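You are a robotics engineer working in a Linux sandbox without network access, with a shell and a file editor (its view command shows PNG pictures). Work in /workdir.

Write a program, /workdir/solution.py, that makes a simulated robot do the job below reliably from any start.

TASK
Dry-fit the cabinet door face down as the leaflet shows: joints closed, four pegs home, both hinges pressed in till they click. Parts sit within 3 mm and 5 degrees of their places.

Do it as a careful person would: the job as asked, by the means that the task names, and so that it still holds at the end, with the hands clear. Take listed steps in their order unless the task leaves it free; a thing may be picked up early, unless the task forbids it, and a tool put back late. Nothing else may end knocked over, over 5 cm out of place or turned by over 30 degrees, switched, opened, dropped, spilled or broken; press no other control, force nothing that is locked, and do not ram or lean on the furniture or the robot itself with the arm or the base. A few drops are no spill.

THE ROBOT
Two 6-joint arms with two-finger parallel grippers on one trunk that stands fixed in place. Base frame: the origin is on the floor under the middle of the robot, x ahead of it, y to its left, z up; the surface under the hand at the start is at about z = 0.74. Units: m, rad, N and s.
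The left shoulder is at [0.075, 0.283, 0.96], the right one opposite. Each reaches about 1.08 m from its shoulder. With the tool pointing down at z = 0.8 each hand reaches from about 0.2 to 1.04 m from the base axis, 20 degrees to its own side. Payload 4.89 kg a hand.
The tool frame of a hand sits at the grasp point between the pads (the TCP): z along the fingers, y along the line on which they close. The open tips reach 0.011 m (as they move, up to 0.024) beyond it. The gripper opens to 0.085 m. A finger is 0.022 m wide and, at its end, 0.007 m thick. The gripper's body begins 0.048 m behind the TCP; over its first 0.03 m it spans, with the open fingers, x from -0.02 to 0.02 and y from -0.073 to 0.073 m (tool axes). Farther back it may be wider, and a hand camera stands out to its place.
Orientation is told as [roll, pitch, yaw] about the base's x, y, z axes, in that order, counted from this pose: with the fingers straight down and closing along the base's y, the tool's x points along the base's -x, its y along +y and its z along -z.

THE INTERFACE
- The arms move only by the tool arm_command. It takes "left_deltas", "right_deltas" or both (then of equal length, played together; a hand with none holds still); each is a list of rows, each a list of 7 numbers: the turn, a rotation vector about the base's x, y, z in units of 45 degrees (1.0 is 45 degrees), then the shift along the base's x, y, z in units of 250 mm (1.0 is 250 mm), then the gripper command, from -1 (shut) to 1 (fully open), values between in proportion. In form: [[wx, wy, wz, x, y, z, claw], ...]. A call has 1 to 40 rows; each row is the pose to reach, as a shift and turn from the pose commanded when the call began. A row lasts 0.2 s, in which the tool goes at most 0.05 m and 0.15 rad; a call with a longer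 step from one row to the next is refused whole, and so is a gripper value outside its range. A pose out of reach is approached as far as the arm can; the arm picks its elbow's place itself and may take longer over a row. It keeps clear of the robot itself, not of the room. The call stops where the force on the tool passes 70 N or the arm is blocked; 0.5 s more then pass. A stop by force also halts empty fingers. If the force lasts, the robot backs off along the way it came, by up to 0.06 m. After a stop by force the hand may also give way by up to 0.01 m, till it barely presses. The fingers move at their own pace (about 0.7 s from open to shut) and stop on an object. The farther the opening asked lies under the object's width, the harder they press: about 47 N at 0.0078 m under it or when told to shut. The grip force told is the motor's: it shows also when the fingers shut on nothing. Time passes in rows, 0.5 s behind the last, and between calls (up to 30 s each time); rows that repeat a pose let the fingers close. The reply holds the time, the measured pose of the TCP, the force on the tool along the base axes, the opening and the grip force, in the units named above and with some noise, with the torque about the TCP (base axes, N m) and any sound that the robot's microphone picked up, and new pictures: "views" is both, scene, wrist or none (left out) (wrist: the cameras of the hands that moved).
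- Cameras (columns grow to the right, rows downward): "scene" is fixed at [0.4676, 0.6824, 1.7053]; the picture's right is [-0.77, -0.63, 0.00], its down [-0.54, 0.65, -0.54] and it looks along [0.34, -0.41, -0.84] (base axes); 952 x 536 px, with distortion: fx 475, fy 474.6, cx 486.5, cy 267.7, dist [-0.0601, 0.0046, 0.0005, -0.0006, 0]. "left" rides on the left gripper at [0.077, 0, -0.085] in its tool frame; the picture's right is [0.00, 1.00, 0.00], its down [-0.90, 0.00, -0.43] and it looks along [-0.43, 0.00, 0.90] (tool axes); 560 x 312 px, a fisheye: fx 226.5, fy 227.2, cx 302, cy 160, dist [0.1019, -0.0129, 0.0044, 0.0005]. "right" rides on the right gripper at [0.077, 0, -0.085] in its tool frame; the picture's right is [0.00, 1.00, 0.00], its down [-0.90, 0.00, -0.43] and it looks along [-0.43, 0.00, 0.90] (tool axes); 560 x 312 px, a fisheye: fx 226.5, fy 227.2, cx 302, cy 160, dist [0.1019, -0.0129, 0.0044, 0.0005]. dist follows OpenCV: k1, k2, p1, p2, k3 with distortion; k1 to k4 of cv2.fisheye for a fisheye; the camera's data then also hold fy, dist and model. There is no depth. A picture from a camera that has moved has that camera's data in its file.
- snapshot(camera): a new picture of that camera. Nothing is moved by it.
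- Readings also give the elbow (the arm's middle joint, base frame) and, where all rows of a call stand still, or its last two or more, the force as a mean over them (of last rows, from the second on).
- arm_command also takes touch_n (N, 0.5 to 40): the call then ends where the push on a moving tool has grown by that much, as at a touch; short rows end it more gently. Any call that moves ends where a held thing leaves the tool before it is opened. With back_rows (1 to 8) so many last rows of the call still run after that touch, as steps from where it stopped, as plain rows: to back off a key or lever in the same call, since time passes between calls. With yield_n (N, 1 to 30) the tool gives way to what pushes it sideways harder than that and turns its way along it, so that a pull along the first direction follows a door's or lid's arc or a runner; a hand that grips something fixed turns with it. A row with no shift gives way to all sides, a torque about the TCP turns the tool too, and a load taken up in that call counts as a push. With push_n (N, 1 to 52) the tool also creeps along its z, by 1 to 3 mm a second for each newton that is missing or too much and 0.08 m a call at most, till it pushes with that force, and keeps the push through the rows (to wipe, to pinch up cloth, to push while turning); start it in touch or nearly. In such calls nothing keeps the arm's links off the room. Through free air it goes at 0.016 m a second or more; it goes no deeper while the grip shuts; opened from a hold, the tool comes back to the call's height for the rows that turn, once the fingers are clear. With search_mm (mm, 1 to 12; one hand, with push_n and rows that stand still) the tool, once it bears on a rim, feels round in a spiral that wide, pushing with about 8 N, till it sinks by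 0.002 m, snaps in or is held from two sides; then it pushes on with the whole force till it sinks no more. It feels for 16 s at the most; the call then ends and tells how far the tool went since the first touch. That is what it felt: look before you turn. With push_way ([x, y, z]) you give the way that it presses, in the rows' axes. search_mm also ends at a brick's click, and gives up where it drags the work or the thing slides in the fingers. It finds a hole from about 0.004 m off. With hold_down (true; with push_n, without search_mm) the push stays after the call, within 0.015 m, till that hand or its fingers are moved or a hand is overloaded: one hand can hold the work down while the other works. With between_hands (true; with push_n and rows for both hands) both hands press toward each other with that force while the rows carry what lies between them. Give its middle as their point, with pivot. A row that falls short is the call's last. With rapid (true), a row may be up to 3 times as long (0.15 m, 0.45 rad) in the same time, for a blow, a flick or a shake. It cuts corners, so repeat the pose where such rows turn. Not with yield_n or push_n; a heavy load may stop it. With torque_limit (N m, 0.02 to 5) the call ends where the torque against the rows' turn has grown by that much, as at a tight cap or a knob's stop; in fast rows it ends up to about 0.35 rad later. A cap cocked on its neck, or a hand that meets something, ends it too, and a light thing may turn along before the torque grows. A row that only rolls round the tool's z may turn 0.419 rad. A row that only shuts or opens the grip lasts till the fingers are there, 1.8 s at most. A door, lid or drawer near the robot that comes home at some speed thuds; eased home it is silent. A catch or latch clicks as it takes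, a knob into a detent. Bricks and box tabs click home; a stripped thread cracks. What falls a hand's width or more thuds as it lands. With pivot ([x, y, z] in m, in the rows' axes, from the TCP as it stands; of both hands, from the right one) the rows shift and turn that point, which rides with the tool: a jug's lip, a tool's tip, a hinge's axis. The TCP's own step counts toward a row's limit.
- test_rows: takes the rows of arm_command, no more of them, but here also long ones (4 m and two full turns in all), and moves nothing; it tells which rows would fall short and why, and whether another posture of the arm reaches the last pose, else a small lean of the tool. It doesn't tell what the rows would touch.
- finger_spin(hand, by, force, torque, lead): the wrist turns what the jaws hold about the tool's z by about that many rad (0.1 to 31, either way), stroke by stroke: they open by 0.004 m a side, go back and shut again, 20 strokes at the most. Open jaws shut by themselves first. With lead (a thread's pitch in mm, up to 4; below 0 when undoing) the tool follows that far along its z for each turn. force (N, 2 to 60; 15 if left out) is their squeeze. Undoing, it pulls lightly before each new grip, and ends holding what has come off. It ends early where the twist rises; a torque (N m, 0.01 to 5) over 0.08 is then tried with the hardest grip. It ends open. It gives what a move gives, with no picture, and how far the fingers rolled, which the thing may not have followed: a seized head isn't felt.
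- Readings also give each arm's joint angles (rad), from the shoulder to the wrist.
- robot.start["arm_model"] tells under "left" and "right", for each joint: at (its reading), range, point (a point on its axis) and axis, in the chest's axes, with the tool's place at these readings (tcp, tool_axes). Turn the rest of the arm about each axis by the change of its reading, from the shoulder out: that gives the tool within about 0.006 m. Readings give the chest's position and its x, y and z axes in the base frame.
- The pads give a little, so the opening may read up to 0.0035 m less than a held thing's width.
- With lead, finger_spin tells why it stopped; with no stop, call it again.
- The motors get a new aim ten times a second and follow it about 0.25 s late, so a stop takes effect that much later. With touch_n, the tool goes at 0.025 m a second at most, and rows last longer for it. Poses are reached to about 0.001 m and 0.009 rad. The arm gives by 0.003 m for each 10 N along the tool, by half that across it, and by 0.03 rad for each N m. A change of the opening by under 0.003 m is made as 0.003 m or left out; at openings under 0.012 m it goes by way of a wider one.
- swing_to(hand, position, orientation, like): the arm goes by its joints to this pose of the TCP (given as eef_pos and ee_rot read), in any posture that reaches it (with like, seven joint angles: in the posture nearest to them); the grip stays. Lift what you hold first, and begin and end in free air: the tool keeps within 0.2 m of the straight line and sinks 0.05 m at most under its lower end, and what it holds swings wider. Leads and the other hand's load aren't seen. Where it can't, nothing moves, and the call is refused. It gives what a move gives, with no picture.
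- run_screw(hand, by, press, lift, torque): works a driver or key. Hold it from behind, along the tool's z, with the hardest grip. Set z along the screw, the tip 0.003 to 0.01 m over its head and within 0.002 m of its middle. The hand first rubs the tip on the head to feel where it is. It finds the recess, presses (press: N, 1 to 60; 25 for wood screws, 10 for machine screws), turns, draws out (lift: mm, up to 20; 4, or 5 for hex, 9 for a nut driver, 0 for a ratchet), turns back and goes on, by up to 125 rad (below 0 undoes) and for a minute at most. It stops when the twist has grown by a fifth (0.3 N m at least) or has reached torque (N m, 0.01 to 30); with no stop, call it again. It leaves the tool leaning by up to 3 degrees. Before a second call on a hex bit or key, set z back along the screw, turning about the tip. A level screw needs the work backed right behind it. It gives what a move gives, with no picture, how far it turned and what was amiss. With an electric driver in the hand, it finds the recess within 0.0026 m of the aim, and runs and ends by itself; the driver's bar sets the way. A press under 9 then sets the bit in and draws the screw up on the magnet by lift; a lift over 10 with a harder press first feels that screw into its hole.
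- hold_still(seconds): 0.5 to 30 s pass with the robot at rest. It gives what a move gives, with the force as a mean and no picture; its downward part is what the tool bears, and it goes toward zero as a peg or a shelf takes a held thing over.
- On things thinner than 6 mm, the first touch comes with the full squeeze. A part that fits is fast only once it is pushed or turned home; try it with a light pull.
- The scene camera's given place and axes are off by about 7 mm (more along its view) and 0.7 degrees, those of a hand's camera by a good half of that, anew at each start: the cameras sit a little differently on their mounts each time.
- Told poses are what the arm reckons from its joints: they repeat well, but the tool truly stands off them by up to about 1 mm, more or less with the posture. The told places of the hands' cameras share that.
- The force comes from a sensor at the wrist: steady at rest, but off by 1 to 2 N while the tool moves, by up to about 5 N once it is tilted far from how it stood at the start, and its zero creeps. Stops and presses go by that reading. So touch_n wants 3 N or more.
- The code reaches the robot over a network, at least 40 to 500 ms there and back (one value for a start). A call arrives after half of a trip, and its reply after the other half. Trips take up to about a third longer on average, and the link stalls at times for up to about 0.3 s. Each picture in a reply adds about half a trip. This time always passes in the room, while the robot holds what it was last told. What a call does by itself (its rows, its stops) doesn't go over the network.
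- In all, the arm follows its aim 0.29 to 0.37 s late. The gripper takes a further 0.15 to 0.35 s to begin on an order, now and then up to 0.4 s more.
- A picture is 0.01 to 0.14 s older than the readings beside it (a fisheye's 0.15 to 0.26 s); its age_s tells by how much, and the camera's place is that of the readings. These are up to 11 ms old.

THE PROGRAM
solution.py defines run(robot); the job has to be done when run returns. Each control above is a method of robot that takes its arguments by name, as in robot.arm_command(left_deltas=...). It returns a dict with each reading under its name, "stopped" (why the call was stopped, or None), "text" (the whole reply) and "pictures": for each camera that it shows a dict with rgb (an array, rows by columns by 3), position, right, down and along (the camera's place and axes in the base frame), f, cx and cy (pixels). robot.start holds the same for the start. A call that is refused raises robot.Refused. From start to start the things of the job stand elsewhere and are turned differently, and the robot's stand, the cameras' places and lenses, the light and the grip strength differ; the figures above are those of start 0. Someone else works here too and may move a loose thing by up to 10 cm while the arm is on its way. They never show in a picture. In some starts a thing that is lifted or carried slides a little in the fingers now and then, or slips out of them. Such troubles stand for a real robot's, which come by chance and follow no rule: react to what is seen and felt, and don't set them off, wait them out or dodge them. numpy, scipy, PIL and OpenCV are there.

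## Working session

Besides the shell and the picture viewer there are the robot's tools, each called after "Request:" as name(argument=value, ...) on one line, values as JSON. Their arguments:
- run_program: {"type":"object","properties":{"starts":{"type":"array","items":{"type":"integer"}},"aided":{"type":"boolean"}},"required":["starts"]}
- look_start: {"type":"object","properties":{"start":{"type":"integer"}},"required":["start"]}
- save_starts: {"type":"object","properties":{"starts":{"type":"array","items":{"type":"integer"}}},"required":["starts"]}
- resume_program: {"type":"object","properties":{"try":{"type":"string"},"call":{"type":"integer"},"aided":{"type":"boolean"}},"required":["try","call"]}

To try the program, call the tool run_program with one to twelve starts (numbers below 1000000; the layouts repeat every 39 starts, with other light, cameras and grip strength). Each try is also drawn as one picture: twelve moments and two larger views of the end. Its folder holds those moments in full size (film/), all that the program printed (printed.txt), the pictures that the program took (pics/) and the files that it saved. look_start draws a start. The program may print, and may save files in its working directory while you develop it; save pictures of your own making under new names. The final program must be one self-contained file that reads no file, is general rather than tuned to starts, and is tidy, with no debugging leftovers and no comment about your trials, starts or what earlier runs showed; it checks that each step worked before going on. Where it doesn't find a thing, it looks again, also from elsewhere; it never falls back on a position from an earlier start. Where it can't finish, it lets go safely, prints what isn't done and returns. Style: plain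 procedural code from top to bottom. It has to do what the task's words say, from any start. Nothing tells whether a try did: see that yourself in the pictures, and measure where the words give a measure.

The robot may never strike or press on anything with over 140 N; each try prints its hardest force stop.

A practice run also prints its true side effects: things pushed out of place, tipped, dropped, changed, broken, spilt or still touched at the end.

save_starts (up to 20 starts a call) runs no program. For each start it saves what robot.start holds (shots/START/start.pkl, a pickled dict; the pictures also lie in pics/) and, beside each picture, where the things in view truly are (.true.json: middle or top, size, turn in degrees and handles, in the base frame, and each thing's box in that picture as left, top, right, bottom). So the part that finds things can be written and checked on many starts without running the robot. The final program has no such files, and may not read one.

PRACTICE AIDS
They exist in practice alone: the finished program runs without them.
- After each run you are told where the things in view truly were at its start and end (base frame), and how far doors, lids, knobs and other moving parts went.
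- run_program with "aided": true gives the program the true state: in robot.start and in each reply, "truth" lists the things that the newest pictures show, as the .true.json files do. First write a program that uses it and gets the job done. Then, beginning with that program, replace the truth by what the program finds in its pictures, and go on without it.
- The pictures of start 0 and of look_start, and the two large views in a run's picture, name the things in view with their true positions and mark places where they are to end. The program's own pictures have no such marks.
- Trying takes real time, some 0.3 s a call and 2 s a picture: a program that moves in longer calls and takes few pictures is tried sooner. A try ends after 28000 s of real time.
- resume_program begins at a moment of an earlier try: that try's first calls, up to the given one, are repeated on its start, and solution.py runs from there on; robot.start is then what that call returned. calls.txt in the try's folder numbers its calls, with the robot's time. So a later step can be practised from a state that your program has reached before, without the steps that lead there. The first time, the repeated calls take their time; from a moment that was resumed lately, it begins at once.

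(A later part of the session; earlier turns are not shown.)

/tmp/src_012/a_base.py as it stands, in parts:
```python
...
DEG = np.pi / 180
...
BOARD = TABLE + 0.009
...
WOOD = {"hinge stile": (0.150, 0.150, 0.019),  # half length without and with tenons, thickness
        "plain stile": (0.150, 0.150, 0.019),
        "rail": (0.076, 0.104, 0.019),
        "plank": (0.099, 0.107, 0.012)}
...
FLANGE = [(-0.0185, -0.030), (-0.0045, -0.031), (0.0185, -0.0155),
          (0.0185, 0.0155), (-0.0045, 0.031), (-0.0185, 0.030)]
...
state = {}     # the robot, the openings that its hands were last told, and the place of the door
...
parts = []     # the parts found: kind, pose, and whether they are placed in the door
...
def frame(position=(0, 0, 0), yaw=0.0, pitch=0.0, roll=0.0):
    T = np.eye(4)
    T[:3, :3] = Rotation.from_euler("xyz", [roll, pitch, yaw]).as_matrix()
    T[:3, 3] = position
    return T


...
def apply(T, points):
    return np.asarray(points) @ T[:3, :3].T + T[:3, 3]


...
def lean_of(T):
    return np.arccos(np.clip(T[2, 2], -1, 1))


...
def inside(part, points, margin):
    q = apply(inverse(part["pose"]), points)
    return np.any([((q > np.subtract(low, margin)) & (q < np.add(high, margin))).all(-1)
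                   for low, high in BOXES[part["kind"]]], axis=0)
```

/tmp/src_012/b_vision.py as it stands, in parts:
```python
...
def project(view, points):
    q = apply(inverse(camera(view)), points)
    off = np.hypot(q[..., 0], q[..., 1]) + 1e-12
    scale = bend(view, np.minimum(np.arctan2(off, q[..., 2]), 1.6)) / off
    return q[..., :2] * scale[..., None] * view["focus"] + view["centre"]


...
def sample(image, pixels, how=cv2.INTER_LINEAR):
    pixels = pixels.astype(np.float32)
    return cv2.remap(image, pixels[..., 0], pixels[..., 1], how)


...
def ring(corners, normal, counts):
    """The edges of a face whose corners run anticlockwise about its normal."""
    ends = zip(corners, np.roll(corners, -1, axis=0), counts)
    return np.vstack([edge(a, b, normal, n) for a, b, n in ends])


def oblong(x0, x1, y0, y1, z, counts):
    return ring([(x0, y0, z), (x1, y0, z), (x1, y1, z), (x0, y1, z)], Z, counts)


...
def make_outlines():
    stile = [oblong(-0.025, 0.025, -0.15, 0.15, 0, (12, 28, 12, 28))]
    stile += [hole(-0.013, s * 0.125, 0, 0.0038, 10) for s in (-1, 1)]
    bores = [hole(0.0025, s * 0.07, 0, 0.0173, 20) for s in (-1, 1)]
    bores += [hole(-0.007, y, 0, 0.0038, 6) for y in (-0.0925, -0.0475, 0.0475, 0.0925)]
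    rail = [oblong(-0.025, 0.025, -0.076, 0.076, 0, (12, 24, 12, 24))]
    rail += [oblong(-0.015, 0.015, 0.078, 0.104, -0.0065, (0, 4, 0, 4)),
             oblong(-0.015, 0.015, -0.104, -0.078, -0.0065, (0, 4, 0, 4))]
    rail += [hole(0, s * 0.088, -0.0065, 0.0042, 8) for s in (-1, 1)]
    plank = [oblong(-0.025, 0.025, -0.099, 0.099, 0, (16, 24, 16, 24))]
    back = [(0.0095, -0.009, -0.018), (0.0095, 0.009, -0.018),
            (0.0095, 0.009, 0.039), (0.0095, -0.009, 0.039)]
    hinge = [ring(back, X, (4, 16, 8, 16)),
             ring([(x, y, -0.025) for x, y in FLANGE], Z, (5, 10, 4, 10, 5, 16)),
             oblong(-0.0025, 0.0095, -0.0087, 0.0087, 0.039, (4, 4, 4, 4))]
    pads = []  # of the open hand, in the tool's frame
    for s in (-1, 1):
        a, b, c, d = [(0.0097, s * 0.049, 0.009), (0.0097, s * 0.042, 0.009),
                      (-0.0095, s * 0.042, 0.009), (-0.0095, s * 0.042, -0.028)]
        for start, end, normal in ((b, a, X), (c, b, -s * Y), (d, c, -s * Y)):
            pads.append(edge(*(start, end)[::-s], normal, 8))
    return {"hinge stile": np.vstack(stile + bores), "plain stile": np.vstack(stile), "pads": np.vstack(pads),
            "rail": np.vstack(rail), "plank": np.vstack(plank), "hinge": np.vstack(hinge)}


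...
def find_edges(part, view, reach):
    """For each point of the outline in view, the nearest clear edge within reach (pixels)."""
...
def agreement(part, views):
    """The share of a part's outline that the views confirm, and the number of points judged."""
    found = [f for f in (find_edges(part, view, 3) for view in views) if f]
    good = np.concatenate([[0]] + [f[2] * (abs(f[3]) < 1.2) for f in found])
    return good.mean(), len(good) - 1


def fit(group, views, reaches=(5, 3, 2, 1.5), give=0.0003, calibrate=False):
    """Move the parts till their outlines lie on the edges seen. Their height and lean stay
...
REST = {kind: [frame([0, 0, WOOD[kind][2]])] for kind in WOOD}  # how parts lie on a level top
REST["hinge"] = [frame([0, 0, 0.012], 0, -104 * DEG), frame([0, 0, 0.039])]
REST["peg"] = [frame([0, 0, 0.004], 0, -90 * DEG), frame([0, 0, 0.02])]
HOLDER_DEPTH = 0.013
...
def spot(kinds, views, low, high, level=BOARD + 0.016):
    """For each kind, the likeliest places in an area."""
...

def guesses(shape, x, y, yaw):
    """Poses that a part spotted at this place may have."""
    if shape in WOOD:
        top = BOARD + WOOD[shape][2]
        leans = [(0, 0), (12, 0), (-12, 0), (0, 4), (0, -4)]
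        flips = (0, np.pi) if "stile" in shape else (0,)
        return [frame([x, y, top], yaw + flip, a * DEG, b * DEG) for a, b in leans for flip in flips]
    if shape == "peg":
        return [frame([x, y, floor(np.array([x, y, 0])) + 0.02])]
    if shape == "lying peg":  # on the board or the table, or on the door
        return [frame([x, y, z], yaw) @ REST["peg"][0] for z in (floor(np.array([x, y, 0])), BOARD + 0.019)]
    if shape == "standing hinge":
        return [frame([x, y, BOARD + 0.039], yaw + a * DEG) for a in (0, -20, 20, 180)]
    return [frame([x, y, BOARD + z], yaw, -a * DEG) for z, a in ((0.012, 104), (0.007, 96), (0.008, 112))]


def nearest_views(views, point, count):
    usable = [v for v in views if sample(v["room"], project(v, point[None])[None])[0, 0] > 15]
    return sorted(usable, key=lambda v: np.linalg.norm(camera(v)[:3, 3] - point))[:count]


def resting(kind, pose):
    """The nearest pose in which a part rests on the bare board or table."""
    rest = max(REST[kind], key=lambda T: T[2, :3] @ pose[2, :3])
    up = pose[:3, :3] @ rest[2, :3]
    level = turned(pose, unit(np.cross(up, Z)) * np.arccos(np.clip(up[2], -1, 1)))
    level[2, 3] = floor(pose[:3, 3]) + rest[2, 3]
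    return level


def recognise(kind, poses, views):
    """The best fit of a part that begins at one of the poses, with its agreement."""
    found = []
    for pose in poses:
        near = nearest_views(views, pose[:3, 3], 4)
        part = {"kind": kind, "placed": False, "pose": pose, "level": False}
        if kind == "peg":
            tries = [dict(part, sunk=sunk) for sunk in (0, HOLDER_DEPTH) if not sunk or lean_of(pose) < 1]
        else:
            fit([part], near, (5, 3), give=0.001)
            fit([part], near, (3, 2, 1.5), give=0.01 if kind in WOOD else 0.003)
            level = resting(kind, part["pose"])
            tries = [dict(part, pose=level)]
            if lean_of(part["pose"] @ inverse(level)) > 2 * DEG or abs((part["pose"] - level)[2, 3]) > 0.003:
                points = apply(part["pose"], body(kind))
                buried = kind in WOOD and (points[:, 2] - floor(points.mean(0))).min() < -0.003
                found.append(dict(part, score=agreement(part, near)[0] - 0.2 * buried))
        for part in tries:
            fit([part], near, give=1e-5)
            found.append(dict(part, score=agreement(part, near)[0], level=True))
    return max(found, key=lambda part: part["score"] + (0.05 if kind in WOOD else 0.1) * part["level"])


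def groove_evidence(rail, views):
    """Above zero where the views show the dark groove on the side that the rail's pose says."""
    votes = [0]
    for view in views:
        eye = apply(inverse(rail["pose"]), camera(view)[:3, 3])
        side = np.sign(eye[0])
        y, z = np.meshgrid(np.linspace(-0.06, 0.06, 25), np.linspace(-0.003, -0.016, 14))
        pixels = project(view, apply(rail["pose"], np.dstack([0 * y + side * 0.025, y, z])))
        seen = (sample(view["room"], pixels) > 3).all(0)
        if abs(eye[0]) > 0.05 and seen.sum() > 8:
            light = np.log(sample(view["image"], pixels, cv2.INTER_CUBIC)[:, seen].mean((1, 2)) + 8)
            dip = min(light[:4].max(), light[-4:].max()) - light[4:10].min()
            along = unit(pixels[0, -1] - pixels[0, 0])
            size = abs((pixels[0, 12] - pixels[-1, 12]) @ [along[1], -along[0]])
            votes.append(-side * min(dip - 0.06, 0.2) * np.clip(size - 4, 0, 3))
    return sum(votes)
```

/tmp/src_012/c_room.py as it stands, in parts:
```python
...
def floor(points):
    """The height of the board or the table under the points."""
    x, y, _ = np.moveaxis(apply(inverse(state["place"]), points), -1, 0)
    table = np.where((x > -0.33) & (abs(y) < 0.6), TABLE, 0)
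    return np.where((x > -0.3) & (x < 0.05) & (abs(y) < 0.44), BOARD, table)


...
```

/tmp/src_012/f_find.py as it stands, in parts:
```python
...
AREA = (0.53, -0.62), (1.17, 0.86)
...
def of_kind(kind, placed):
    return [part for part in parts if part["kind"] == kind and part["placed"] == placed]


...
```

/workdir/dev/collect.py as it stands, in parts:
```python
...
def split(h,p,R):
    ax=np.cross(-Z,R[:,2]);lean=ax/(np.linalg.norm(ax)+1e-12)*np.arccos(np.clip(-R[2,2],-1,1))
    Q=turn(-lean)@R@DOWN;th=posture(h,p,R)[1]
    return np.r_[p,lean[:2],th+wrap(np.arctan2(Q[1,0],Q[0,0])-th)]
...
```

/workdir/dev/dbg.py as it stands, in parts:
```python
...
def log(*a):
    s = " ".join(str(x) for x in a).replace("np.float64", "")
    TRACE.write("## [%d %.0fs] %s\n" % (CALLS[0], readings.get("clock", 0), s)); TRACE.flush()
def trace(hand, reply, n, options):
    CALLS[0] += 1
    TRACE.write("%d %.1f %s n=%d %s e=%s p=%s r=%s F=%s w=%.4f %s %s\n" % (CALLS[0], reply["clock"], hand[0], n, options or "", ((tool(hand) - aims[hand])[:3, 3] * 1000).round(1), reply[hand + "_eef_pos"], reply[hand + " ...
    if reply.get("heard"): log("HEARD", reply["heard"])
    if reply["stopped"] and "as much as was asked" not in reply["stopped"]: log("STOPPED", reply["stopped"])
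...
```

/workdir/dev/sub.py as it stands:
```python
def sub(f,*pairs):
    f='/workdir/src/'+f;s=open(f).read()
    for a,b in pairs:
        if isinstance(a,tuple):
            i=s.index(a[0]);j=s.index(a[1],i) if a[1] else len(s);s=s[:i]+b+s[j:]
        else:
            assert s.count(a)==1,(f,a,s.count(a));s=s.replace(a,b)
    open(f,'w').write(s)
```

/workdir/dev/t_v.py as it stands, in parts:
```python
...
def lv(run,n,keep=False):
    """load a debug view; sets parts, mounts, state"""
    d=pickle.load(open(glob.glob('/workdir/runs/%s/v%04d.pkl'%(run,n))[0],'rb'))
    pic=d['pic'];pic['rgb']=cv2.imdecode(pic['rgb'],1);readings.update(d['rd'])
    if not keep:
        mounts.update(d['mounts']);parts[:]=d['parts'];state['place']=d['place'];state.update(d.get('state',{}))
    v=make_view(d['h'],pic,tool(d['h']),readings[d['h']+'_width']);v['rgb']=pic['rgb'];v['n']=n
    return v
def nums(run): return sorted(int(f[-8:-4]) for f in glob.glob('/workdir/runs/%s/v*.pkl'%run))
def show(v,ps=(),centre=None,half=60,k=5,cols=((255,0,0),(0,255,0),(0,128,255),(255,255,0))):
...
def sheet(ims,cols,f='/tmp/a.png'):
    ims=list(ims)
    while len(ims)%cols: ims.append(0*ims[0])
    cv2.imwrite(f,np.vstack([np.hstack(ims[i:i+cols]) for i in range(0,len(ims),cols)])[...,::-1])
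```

View /tmp/a.png

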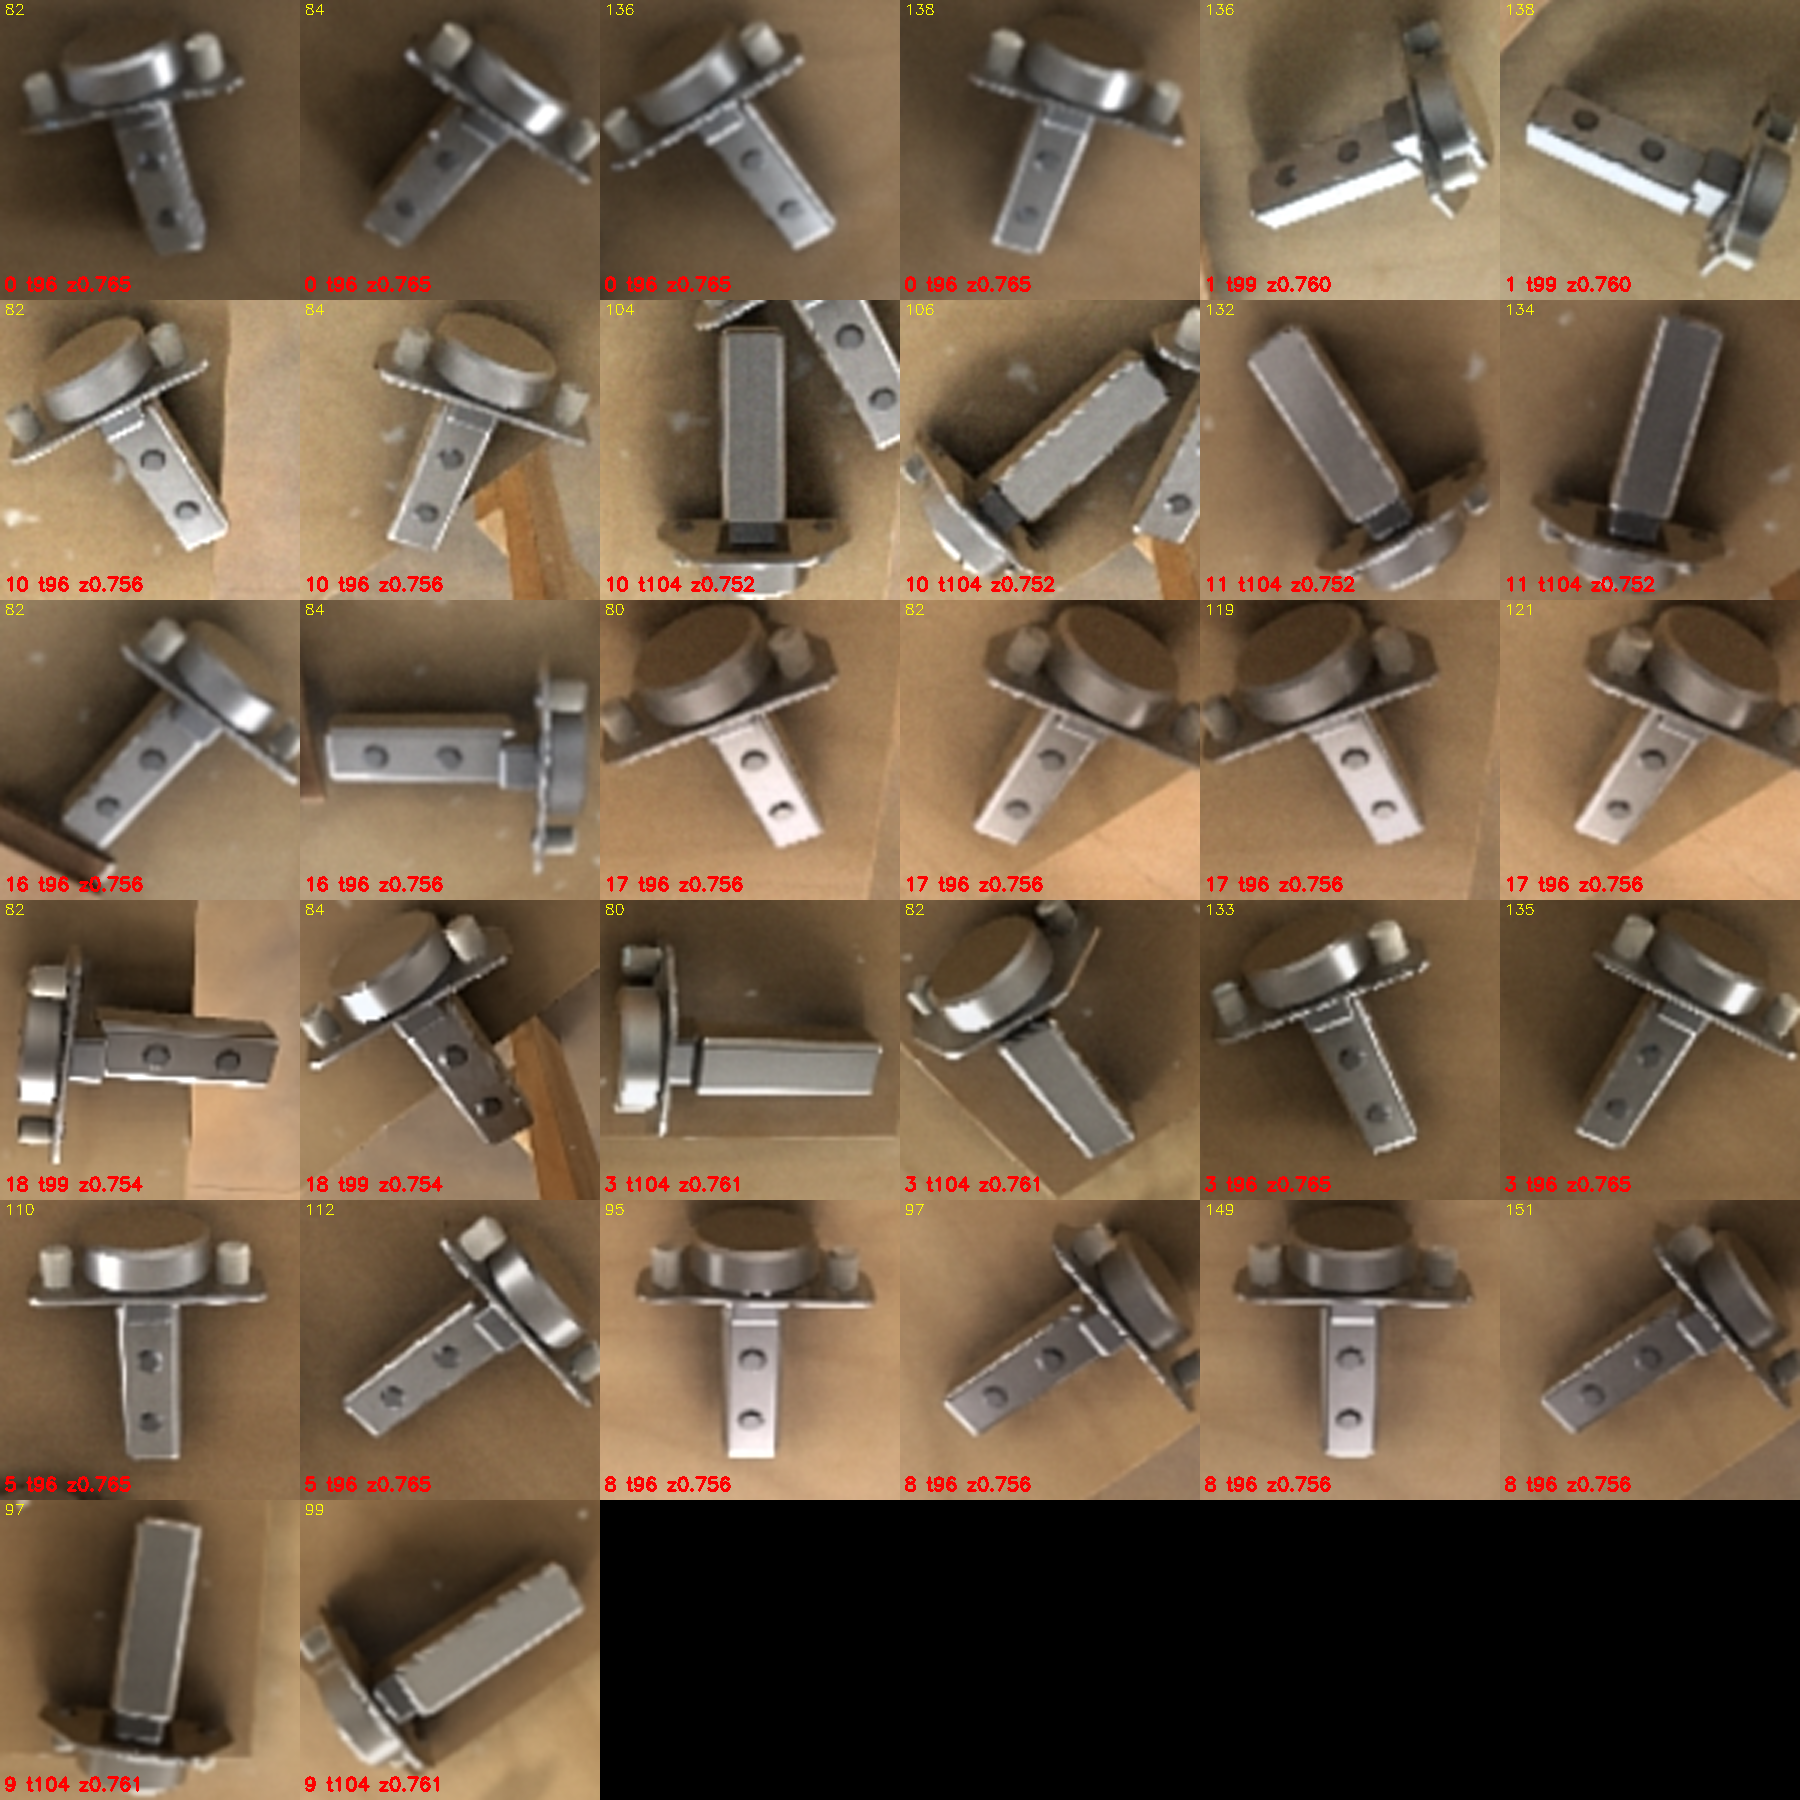

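```bash
cd /workdir; python3 - <<'EOF'
exec(open('dev/sub.py').read())
sub('b_vision.py',(('''    back = [(0.0095, -0.009, -0.018)''','''             ring([(x, y, -0.025) for x, y in FLANGE]'''),'''    arm = [(0.0095, -0.009), (0.0095, 0.009), (-0.0028, 0.009), (-0.0028, -0.009)]
    hinge = [ring([(*a, -0.018), (*b, -0.018), (*b, 0.039), (*a, 0.039)], normal, (base, 16, 8, 16))
             for a, b, normal, base in zip(arm, arm[1:] + arm[:1], (X, Y, -X, -Y), (4, 0, 0, 0))]
    hinge += [
'''),
('''REST["hinge"] = [frame([0, 0, 0.012], 0, -104 * DEG), frame([0, 0, 0.039])]
''','''REST["hinge"] = [frame([0, 0, z], 0, -lean * DEG) @ frame(yaw=roll * DEG) for z, lean, roll in
                 ((0.012, 104, 0), (0.039, 0, 0), (0.016, 96, 180), (0.0195, 99, 124), (0.0195, 99, -124))]
'''))
s=open('src/b_vision.py').read()
s=s.replace('''    hinge += [
             ring([(x, y, -0.025) for x, y in FLANGE], Z, (5, 10, 4, 10, 5, 16)),
             oblong(''','''    hinge += [ring([(x, y, -0.025) for x, y in FLANGE], Z, (5, 10, 4, 10, 5, 16)),
              oblong(''')
open('src/b_vision.py','w').write(s)
EOF
cat > dev/t_drop.py <<'EOF'
exec(open('/workdir/dev/t_v.py').read())
import re
def drops():
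  for run in sorted(glob.glob('/workdir/runs/013*')):
    run=os.path.basename(run);t=open('/workdir/runs/%s/trace.txt'%run).read();ns=nums(run);seen=[]
    for m in re.finditer(r'## \[(\d+) \d+s\] DROPPED (.*)',t):
        d=eval(m[2]);n=int(m[1])
        if d['centre'][2]<0.7 or d['centre'] in seen: continue
        seen.append(d['centre'])
        yield run,d,[lv(run,k) for k in [k for k in ns if k>n][:4]]
EOF
python3 - <<'EOF'
exec(open('/workdir/dev/t_drop.py').read())
ims=[];avg=[]
for run,d,views in drops():
    if d['tilt']<5: continue
    out=[]
    for i in (0,2,3,4):
        best=None
        for flip in (0,180):
            T=frame([*d['centre'][:2],float(floor(np.array(d['centre'])))],(d['yaw']+90+flip)*DEG)@REST['hinge'][i]
            p=dict(kind='hinge',pose=T,placed=False);fit([p],views[:3],(8,5,3,2,1.5),give=1e-5);a=agreement(p,views[:3])
            if best is None or a[0]>best[0]: best=(a[0],p,flip)
        out.append(best)
    print(run,d['tilt'],[round(o[0],2) for o in out],[((o[1]['pose'][:3,3]-d['centre'])*1000).round(1) for o in out if o[0]==max(q[0] for q in out)])
    p=out[1 if d['tilt']==96 else 0 if d['tilt']==104 else int(np.argmax([o[0] for o in out]))][1]
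    ims.append(show(views[0],[p],d['centre'],half=50,k=3))
    if d['tilt']==96:
        y,z=np.meshgrid(np.arange(-.02,.0201,.0002),np.arange(.05,-.04,-.0002))
        avg+=[sample(v['rgb'].astype(np.float32),project(v,apply(p['pose'],np.dstack([0*y-.0028,y,z]))),cv2.INTER_CUBIC) for v in views[:3]]
m=np.mean(avg,0).clip(0,255).astype(np.uint8);np.save('/tmp/avg.npy',np.mean(avg,0))
c=np.mean(avg,0)[:,95:106].mean((1,2));print([(round(.05-.0002*i,4),int(c[i])) for i in range(0,450,5)])
pad=np.zeros((300,300,3),np.uint8);r=cv2.resize(m,(134,300));pad[:,:134]=r;ims.append(pad)
sheet(ims,5)
EOF
```

```text
013_start0 96 [np.float64(0.69), np.float64(0.87), np.float64(0.44), np.float64(0.39)] [array([-0.8,  0. , -0. ])]
013_start0 96 [np.float64(0.83), np.float64(0.83), np.float64(0.41), np.float64(0.37)] [array([-0.7, -0.1, -0. ])]
013_start1 99 [np.float64(0.39), np.float64(0.42), np.float64(0.56), np.float64(0.93)] [array([-0.2,  2.4, -0.5])]
013_start10 96 [np.float64(0.72), np.float64(0.83), np.float64(0.45), np.float64(0.41)] [array([-1.1, -0.5, -0. ])]
013_start10 104 [np.float64(0.8), np.float64(0.8), np.float64(0.51), np.float64(0.55)] [array([2.9, 0. , 0. ])]
013_start11 104 [np.float64(0.9), np.float64(0.81), np.float64(0.54), np.float64(0.52)] [array([ 0.2, -0.3,  0. ])]
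013_start16 96 [np.float64(0.71), np.float64(0.89), np.float64(0.36), np.float64(0.36)] [array([-1.6,  1.5, -0. ])]
013_start17 96 [np.float64(0.51), np.float64(0.57), np.float64(0.51), np.float64(0.26)] [array([-2.3, -0.1, -0. ])]
013_start18 99 [np.float64(0.69), np.float64(0.79), np.float64(0.31), np.float64(0.47)] [array([-1.6, -1.9,  2. ])]
013_start3 104 [np.float64(0.85), np.float64(0.92), np.float64(0.3), np.float64(0.49)] [array([ 1.3, -1.6,  4. ])]
013_start3 96 [np.float64(0.64), np.float64(0.78), np.float64(0.44), np.float64(0.44)] [array([-2.2, -0.7, -0. ])]
013_start5 96 [np.float64(0.63), np.float64(0.85), np.float64(0.37), np.float64(0.4)] [array([-1.8, -0.5, -0. ])]
013_start8 96 [np.float64(0.58), np.float64(0.74), np.float64(0.5), np.float64(0.5)] [array([-1. , -0.1, -0. ])]
013_start9 104 [np.float64(0.89), np.float64(0.86), np.float64(0.32), np.float64(0.45)] [array([ 0.2, -0.6, -0. ])]
[(0.05, 109), (0.049, 109), (0.048, 108), (0.047, 108), (0.046, 107), (0.045, 105), (0.044, 102), (0.043, 99), (0.042, 97), (0.041, 95), (0.04, 106), (0.039, 145), (0.038, 173), (0.037, 162), (0.036, 145), (0.035, 142), (0.034, 143), (0.033, 143), (0.032, 142), (0.031, 142), (0.03, 142), (0.029, 140), (0.028, 131), (0.027, 117), (0.026, 108), (0.025, 106), (0.024, 102), (0.023, 92), (0.022, 76), (0.021, 84), (0.02, 114), (0.019, 133), (0.018, 135), (0.017, 133), (0.016, 133), (0.015, 132), (0.014, 132), (0.013, 132), (0.012, 132), (0.011, 131), (0.01, 131), (0.009, 130), (0.008, 129), (0.007, 127), (0.006, 120), (0.005, 107), (0.004, 98), (0.003, 94), (0.002, 92), (0.001, 85), (0.0, 72), (-0.001, 76), (-0.002, 104), (-0.003, 116), (-0.004, 115), (-0.005, 113), (-0.006, 111), (-0.007, 109), (-0.008, 108), (-0.009, 111), (-0.01, 125), (-0.011, 128), (-0.012, 119), (-0.013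, 113), (-0.014, 98), (-0.015, 89), (-0.016, 101), (-0.017, 108), (-0.018, 94), (-0.019, 82), (-0.02, 87), (-0.021, 91), (-0.022, 93), (-0.023, 103), (-0.024, 108), (-0.025, 108), (-0.026, 108), (-0.027, 107), (-0.028, 105), (-0.029, 109), (-0.03, 118), (-0.031, 121), (-0.032, 108), (-0.033, 95), (-0.034, 89), (-0.035, 83), (-0.036, 78), (-0.037, 73), (-0.038, 69), (-0.039, 68)]
```

View /tmp/a.png

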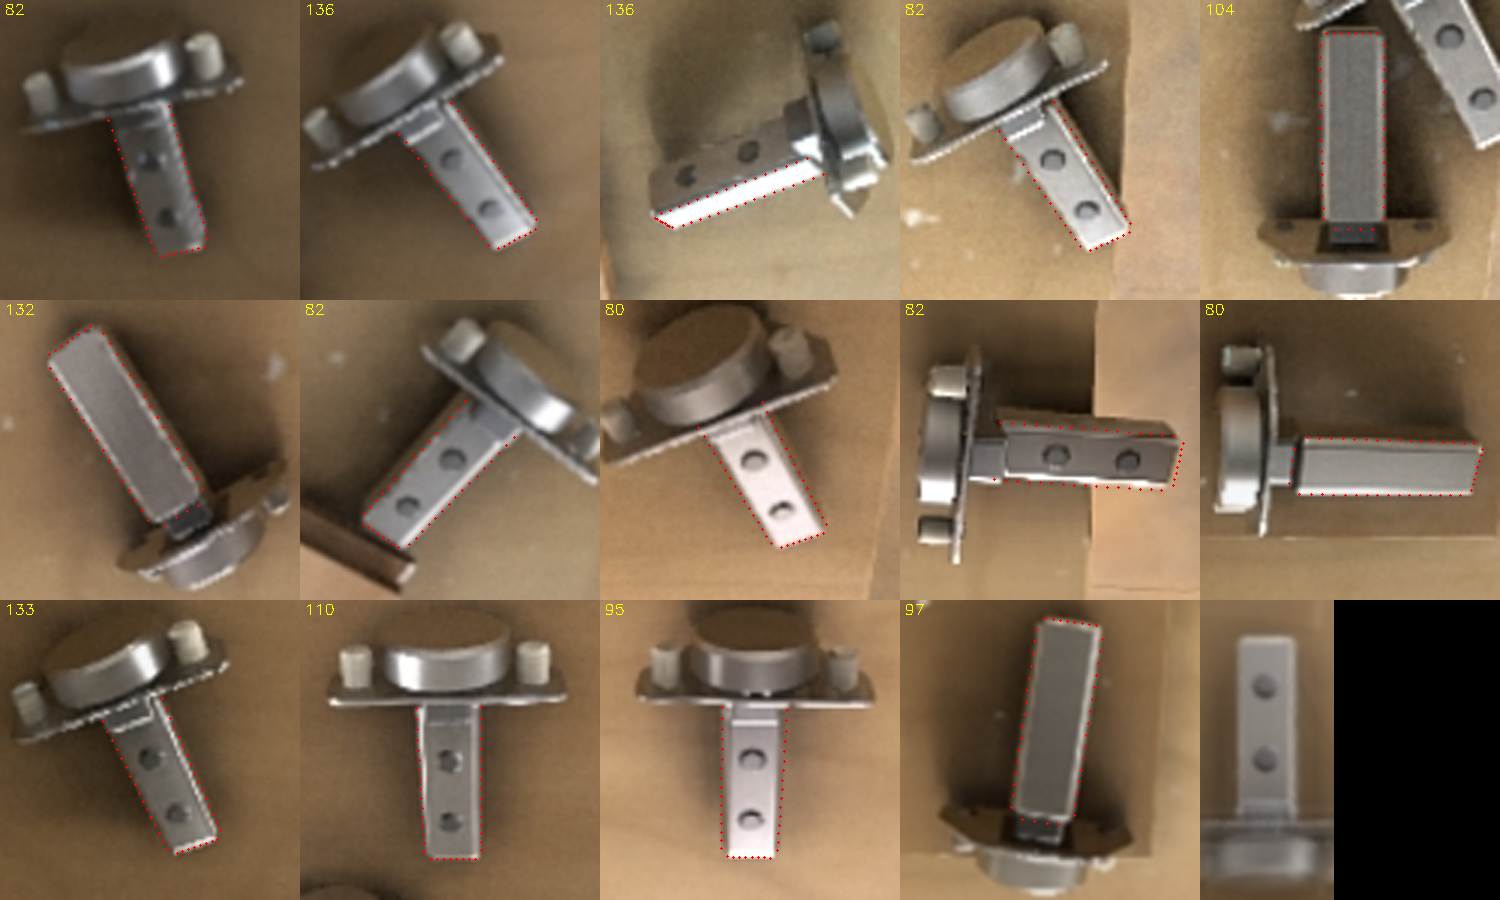

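```bash
cd /workdir; python3 - <<'EOF'
exec(open('dev/sub.py').read())
sub('b_vision.py',(('''    arm = [(0.0095, -0.009)''','''    hinge += [ring([(x, y, -0.025)'''),'''    arm = [(0.0095, -0.009), (0.0095, 0.009), (-0.0028, 0.008), (-0.0028, -0.008)]
    hinge = [ring([(*a, z), (*b, z), (*b, 0.039), (*a, 0.039)], normal, (4 * (z < -0.015), 16, 8, 16))
             for a, b, normal, z in zip(arm, np.roll(arm, -1, 0), (X, Y, -X, -Y), (-0.018, -0.012, -0.011, -0.012))]
'''),
(('def guesses(shape','def nearest_views'),'''def ground(point):
    """The height of what a loose part rests on at a point: the door, the board or the table."""
    point = np.r_[point[:2], BOARD + 0.015]
    on_door = any(inside(part, point, 0.001) for part in parts if part["placed"] and part["kind"] in WOOD)
    return BOARD + 0.019 if on_door else float(floor(point))


def guesses(shape, x, y, yaw):
    """Poses that a part spotted at this place may have."""
    below = ground([x, y])
    if shape in WOOD:
        top = BOARD + WOOD[shape][2]
        leans = [(0, 0, 0), (0, 12, 0), (0, -12, 0), (0, 0, 4), (0, 0, -4)]
        if state["overviews"] > 1:  # it may have fallen onto another part
            leans += [(0.019, 0, 0), (0.01, 0, 6), (0.01, 0, -6), (0.01, 22, 0), (0.01, -22, 0)]
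        flips = (0, np.pi) if "stile" in shape else (0,)
        return [frame([x, y, top + z], yaw + flip, a * DEG, b * DEG) for z, a, b in leans for flip in flips]
    if shape == "peg":
        return [frame([x, y, below + 0.02])]
    if shape == "lying peg":
        return [frame([x, y, z], yaw) @ REST["peg"][0] for z in {below, float(floor(np.array([x, y, 0])))}]
    if shape == "standing hinge":
        return [frame([x, y, below + 0.039], yaw + a * DEG) for a in (0, -20, 20, 180)]
    lying = [rest for rest in REST["hinge"] if lean_of(rest) > 1]
    ledges = [frame([x, y, max(below, BOARD) + z], yaw, a * DEG) @ rest  # with an end over an edge
              for rest in lying[:2] for z, a in ((-0.005, 8), (-0.004, -8))]
    return [frame([x, y, below], yaw) @ rest for rest in lying] + ledges


'''),
('''    level[2, 3] = floor(pose[:3, 3]) + rest[2, 3]
''','''    level[2, 3] = ground(pose[:3, 3]) + rest[2, 3]
'''),
('''rests on the bare board or table."""''','''rests on a level top."""'''),
('''            found.append(dict(part, score=agreement(part, near)[0], level=True))
''','''            found.append(dict(part, score=agreement(part, near)[0], level=True))
    for part in found if kind == "hinge" else []:
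        back_up = part["pose"][2, 0]
        part["score"] -= 0.3 * (abs(back_up) > 0.75 and (screw_evidence(part, near) > 0.1) == (back_up > 0))
'''),
('''def groove_evidence(''','''def screw_evidence(hinge, views):
    """How much darker the upper face of a lying hinge's arm is where its front has two screws."""
    y, z = np.meshgrid(np.linspace(-0.002, 0.002, 5), np.linspace(-0.003, 0.003, 7))
    x = 0 * y + (0.0095 if hinge["pose"][2, 0] > 0 else -0.0028)
    dips = []
    for view in views:
        pixels = [project(view, apply(hinge["pose"], np.dstack([x, y, z + at]))) for at in (0.002, 0.024, 0.013, 0.033)]
        if all(sample(view["room"], p).min() > 2 for p in pixels):
            dark = [np.log(sample(view["image"], p).mean((1, 2)).min() + 8) for p in pixels]
            dips.append((dark[2] + dark[3] - dark[0] - dark[1]) / 2)
    return np.mean(dips) if dips else 0


def groove_evidence('''))
EOF
cat > dev/t_drop2.py <<'EOF'
exec(open('/workdir/dev/t_drop.py').read())
import time
for run,d,views in drops():
    ns=nums(run);ov=[lv(run,k) for k in ns[-12:]];state['overviews']=2
    parts[:]=[p for p in parts if p['placed']];t=time.time()
    pl=spot(['hinge','standing hinge'],ov,*AREA);c=np.array(d['centre']);found=[]
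    for shape in pl:
        found+=[recognise('hinge',guesses(shape,*q),ov) for q in pl[shape][:5]]
    near=[p for p in found if np.linalg.norm(p['pose'][:3,3]-c)<.03];far=sorted([round(p['score'],2) for p in found if np.linalg.norm(p['pose'][:3,3]-c)>=.03])[::-1][:3]
    if not near: print(run,d['tilt'],d['centre'],'NOT SPOTTED',far);continue
    p=max(near,key=lambda p:p['score'])
    q=recognise('hinge',[p['pose']],views[:3])
    f=lambda p,v:'%.2f lean %.0f up %.2f ev %.2f off %s'%(p['score'],lean_of(p['pose'])/DEG,p['pose'][2,0],screw_evidence(p,nearest_views(v,c,4)),((p['pose'][:3,3]-c)*1000).round(1))
    print(run[4:],d['tilt'],'|',f(p,ov),'| close',f(q,views[:3]),'| others',np.array(far),'%.0fs'%(time.time()-t))
EOF
python3 dev/t_drop2.py
```

```text
start0 96 | 0.85 lean 99 up -0.59 ev 0.10 off [ 0.7 -3.   0. ] | close 0.56 lean 98 up -0.58 ev 0.03 off [ 0.8 -4.1 -1.4] | others [0.86 0.4  0.35] 12s
start0 96 | 0.86 lean 96 up -0.99 ev 0.21 off [ 0.6 -0.7 -0. ] | close 0.97 lean 97 up -0.99 ev 0.27 off [ 0.3  0.3 -1.1] | others [0.85 0.4  0.35] 12s
start1 0 | 0.67 lean 0 up 0.00 ev 0.06 off [ 1.7 -1.9 -0. ] | close 0.69 lean 0 up 0.00 ev 0.19 off [ 1.  -0.5 -0. ] | others [0.99 0.47 0.39] 11s
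start1 99 | 0.99 lean 99 up -0.55 ev 0.24 off [ 0.5  2.1 -0.5] | close 0.87 lean 99 up -0.55 ev 0.39 off [-0.   2.5 -0.5] | others [0.67 0.47 0.39] 11s
start10 96 | 0.85 lean 96 up -0.99 ev 0.33 off [-2.2 -2.  -0. ] | close 0.95 lean 96 up -0.99 ev 0.54 off [-1.  -0.6 -0. ] | others [0.92 0.54 0.46] 10s
start10 104 | 0.92 lean 104 up 0.97 ev -0.07 off [ 1.5 -0.4  0. ] | close 0.80 lean 104 up 0.97 ev -0.01 off [2.9 0.  0. ] | others [0.85 0.54 0.46] 10s
start11 0 | 0.81 lean 0 up -0.00 ev 0.16 off [-0.7 -1.4 -0. ] | close 0.69 lean 0 up 0.00 ev 0.09 off [-0.8 -0.7 -0. ] | others [0.97 0.38 0.34] 11s
start11 104 | 0.97 lean 104 up 0.97 ev 0.00 off [-0.  -0.3  0. ] | close 0.91 lean 104 up 0.97 ev 0.03 off [ 0.2 -0.3  0. ] | others [0.81 0.38 0.34] 11s
start12 0 | 0.77 lean 0 up 0.00 ev 0.13 off [-1.2 -0.1  0. ] | close 0.72 lean 0 up 0.00 ev 0.13 off [-0.6  0.3  0. ] | others [0.82 0.52 0.37] 11s
start12 0 | 0.82 lean 0 up -0.00 ev 0.15 off [-0.4  0.3 -0. ] | close 0.62 lean 0 up 0.00 ev 0.14 off [-0.9  0.6  0. ] | others [0.77 0.52 0.37] 11s
start16 96 | 0.91 lean 96 up -0.99 ev 0.28 off [-1.1  0.5 -0. ] | close 0.84 lean 96 up -0.99 ev 0.45 off [-1.5  1.5 -0. ] | others [0.77 0.4  0.34] 11s
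start16 0 | 0.77 lean 0 up -0.00 ev 0.10 off [ 1.  -1.3 -0. ] | close 0.74 lean 0 up 0.00 ev 0.04 off [0.  0.3 0. ] | others [0.91 0.4  0.34] 11s
start17 96 | 0.90 lean 96 up -0.99 ev 0.17 off [ 0.2 -0.3 -3.3] | close 0.74 lean 96 up -0.99 ev 0.62 off [-2.3 -0.2 -0. ] | others [0.38 0.36 0.35] 12s
start18 99 | 0.74 lean 96 up -0.99 ev 0.11 off [ 0.6 -1.5 -1.8] | close 0.82 lean 96 up -0.99 ev 0.34 off [-1.4 -1.9  2. ] | others [0.82 0.47 0.39] 12s
start18 0 | 0.82 lean 0 up -0.00 ev 0.22 off [ 0.1 -0.9 -0. ] | close 0.68 lean 0 up 0.00 ev 0.12 off [0.1 0.1 0. ] | others [0.74 0.47 0.39] 11s
013_start3 104 [0.91, 0.518, 0.761] NOT SPOTTED [np.float64(0.86), np.float64(0.44), np.float64(0.43)]
start3 96 | 0.86 lean 96 up -0.99 ev 0.26 off [-1.4 -0.4 -0. ] | close 0.87 lean 96 up -0.99 ev 0.33 off [-2.1 -0.9 -0. ] | others [0.44 0.43 0.4 ] 12s
start5 96 | 0.94 lean 101 up -0.98 ev 0.29 off [ 0.2 -0.9 -0.4] | close 0.78 lean 96 up -0.99 ev 0.40 off [-1.8 -0.6 -0. ] | others [0.95 0.6  0.5 ] 12s
start8 96 | 0.95 lean 96 up -0.99 ev 0.25 off [-0.5 -1.2 -0. ] | close 0.79 lean 96 up -0.99 ev 0.58 off [-1.  -0.5 -0. ] | others [0.44 0.42 0.35] 12s
013_start9 104 [0.903, 0.535, 0.761] NOT SPOTTED [np.float64(0.42), np.float64(0.36), np.float64(0.34)]
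```

```bash
cd /workdir; cat dev/t_conf.py; grep -h "confirm hinge" runs/01[23]_*/trace.txt | awk '{l=($(NF-6)=="lean")?$(NF-5):"?"; print}' | sed -E 's/.*confirm hinge ([0-9.]+).*lean ([0-9.]+).*/\2 \1/' | sort -n | awk '{printf "%s:%s  ", $1,$2}'; echo; grep -A4 "take hinge.*\[ *\(9\|10\|-9\|-10\|8\|-8\)\. .* -> " runs/012_start98/trace.txt | cut -c1-200 | head; sed -n '/take hinge \[0.96/,/awkward/p' runs/012_start98/trace.txt | cut -c1-170
```

```text
exec(open('/workdir/dev/t_v.py').read())
import re
kind=sys.argv[1]
for run in sorted(glob.glob('/workdir/runs/%s'%sys.argv[2])):
    run=os.path.basename(run);ns=nums(run);out=[]
    for m in re.finditer(r'## \[(\d+) \d+s\] confirm %s ([\d.]+) .*?\[(.*?)\] yaw (\S+) lean (\S+)'%kind,open('/workdir/runs/%s/trace.txt'%run).read()):
        n=int(m[1]);two=[k for k in ns if k<=n][-2:]
        vs=[lv(run,k) for k in two]
        p=np.array(m[3].split(),float)
        part=min(of_kind(kind,False),key=lambda q:np.linalg.norm(q['pose'][:3,3]-p))
        f=recognise(kind,[part['pose']],vs)
        out.append("%d:%s>%.0f/%.2f/g%.2f"%(n,m[5],lean_of(f['pose'])/DEG,f['score'],groove_evidence(f,vs) if kind=='rail' else 0))
    print(run,' '.join(out[:12]))
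0.0:0.62  0.0:0.63  0.0:0.64  0.0:0.66  0.0:0.66  0.0:0.67  0.0:0.68  0.0:0.68  0.0:0.7  0.0:0.7  0.0:0.71  0.0:0.71  0.0:0.72  0.0:0.72  0.0:0.73  0.0:0.77  0.0:0.78  0.0:0.79  0.0:0.82  2.1:0.79  2.2:0.76  2.3:0.74  2.6:0.74  2.6:0.77  2.8:0.77  2.8:0.84  2.9:0.84  3.0:0.7  3.0:0.8  3.2:0.77  3.2:0.8  96.2:0.99  97.6:0.95  100.4:0.8  104.0:0.61  104.0:0.65  104.0:0.72  104.0:0.75  104.0:0.77  104.0:0.79  104.0:0.79  104.0:0.8  104.0:0.83  104.0:0.84  104.0:0.84  104.0:0.87  104.0:0.88  104.0:0.89  104.0:0.89  104.0:0.9  104.0:0.9  104.0:0.9  104.0:0.9  104.0:0.91  104.0:0.91  104.0:0.91  104.0:0.91  104.0:0.91  104.0:0.92  104.0:0.92  104.0:0.92  104.0:0.93  104.0:0.93  104.0:0.93  104.0:0.93  104.0:0.93  104.0:0.94  104.0:0.94  104.0:0.94  104.0:0.95  104.0:0.95  104.0:0.95  104.0:0.95  104.0:0.95  104.0:0.96  105.8:0.84  105.9:0.83  106.0:0.91  107.5:0.84  108.4:0.82  110.9:0.9  111.7:0.91  113.5:0.93  
## [541 981s] take hinge [0.9647 0.5806 0.7579] yaw -96.5 lean 107.1 left cost 10.8 tool [0.963 0.587 0.78 ] [  5.  -3. -96.] -> [0.646 0.434 0.784] [ 10.   0. -30.] Fals
542 987.8 l n=17  e=[-0.1  0.  -0.1] p=[0.8323, 0.6059, 0.8593] r=[0.087, -0.056, -1.679] F=[0.4, -0.6, 0.2] w=0.0328  
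544 989.9 l n=6  e=[-0.5 -0.4  0.5] p=[0.9557, 0.5925, 0.8704] r=[0.087, -0.056, -1.678] F=[0.3, 0.1, 0.1] w=0.0328  
## [545 990s] confirm hinge 0.84 hinge [0.9647 0.5794 0.7554] yaw -97.7 lean 107.5 moved [ 0.  -1.2 -2.5] -1.10deg
546 991.3 l n=3  e=[-0.5 -0.1  0.5] p=[0.964, 0.5877, 0.8064] r=[0.021, -0.066, -1.695] F=[-0.4, 0.1, 0.0] w=0.0328  
547 993.6 l n=8 {'touch_n': 7} e=[-0.1  0.1  0.3] p=[0.9647, 0.586, 0.7782] r=[0.021, -0.066, -1.695] F=[0.2, -0.3, -0.1] w=0.0328  
548 995.3 l n=2  e=[-0.2 -0.1  1.1] p=[0.9646, 0.5858, 0.779] r=[0.021, -0.066, -1.693] F=[-0.1, -0.4, 1.8] w=0.0180  
549 996.7 l n=3  e=[-1.   0.3  0.9] p=[0.9638, 0.5862, 0.8088] r=[0.021, -0.066, -1.695] F=[0.9, 0.3, -1.0] w=0.0180  
## [549 997s] awkward travel left [0.9648 0.5859 0.8079] [0.6459 0.4335 0.8096] 1.06
```

```bash
cd /workdir; cat > dev/t_stand.py <<'EOF'
exec(open('/workdir/dev/t_v.py').read())
import re
def cases(pat='01[23]_*',standing=True):
  for run in sorted(glob.glob('/workdir/runs/'+pat)):
    run=os.path.basename(run);ns=nums(run);t=open('/workdir/runs/%s/trace.txt'%run).read()
    for m in re.finditer(r'## \[(\d+) \d+s\] take hinge.*\n(?:[^#].*\n|## .*awkward.*\n)*## \[(\d+) \d+s\] confirm hinge ([\d.]+) .*?\[(.*?)\] yaw (\S+) lean (\S+)',t):
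        if (float(m[6])<20)!=standing: continue
        vs=[lv(run,k) for k in ns if int(m[1])<k<=int(m[2])];state.setdefault('overviews',1)
        p=np.array(m[4].split(),float)
        yield run,int(m[2]),float(m[3]),min(of_kind('hinge',False),key=lambda q:np.linalg.norm(q['pose'][:3,3]-p)),vs
def show2(v,p,half=45,k=4):
    im=show(v,[],p['pose'][:3,3],half=half,k=k);c=project(v,p['pose'][:3,3][None])[0];x0=int(np.clip(c[0]-half,0,560-2*half));y0=int(np.clip(c[1]-half,0,312-2*half))
    f=find_edges(p,v,3)
    if f:
        for u,s,o in zip(project(v,f[0]),f[2],f[3]): cv2.circle(im,(int((u[0]-x0+.5)*k),int((u[1]-y0+.5)*k)),2,(0,255,0) if s*(abs(o)<1.2)>.6 else (255,0,0) if abs(o)>=1.2 else (255,255,0),-1)
    return im
if __name__=='__main__' and len(sys.argv)>1:
    ims=[];S=[]
    for run,n,s,part,vs in cases(standing=sys.argv[1]=='s'):
        f=recognise('hinge',[part['pose']],vs);S.append((round(f['score'],2),round(lean_of(f['pose'])/DEG),round(float(screw_evidence(f,vs)),2),run[1:3]+run[9:],n,len(vs)))
        if f['score']<float(sys.argv[2]) and len(ims)<15: ims+=[show2(v,f) for v in (vs*3)[:3]]
    print([tuple(float(x) if not isinstance(x,str) else x for x in s) for s in sorted(S)])
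    if ims: sheet(ims,3 if len(ims)<10 else 6)
EOF
python3 dev/t_stand.py s 0.69
```

```text
[(0.55, 0.0, -0.06, '1312', 70.0, 3.0), (0.58, 0.0, -0.11, '1298', 521.0, 3.0), (0.61, 0.0, -0.05, '131', 126.0, 3.0), (0.61, 0.0, 0.03, '1293', 677.0, 3.0), (0.62, 0.0, 0.15, '1316', 72.0, 3.0), (0.64, 0.0, -0.07, '131', 86.0, 3.0), (0.65, 0.0, 0.1, '1292', 467.0, 3.0), (0.66, 0.0, 0.05, '138', 85.0, 3.0), (0.66, 0.0, 0.1, '1292', 537.0, 3.0), (0.67, 0.0, 0.16, '130', 125.0, 3.0), (0.68, 0.0, 0.19, '1317', 70.0, 3.0), (0.69, 0.0, -0.05, '1310', 71.0, 3.0), (0.69, 0.0, 0.14, '130', 72.0, 3.0), (0.7, 0.0, 0.07, '1318', 127.0, 3.0), (0.7, 0.0, 0.12, '135', 100.0, 3.0), (0.71, 0.0, 0.09, '1298', 582.0, 3.0), (0.71, 0.0, 0.15, '1317', 109.0, 3.0), (0.72, 0.0, 0.13, '1318', 72.0, 3.0), (0.74, 3.0, 0.15, '1316', 110.0, 3.0), (0.76, 2.0, 0.04, '138', 139.0, 3.0), (0.77, 0.0, 0.25, '133', 123.0, 3.0), (0.77, 3.0, -0.04, '1285', 687.0, 3.0), (0.77, 3.0, 0.02, '139', 86.0, 3.0), (0.77, 3.0, 0.08, '133', 70.0, 3.0), (0.78, 0.0, -0.03, '1285', 584.0, 2.0), (0.79, 0.0, -0.0, '1312', 125.0, 3.0), (0.8, 3.0, 0.01, '139', 124.0, 2.0), (0.8, 3.0, 0.07, '1311', 122.0, 3.0), (0.82, 0.0, 0.04, '1311', 69.0, 2.0), (0.84, 3.0, -0.01, '1293', 589.0, 3.0), (0.84, 3.0, 0.01, '1310', 94.0, 3.0)]
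```

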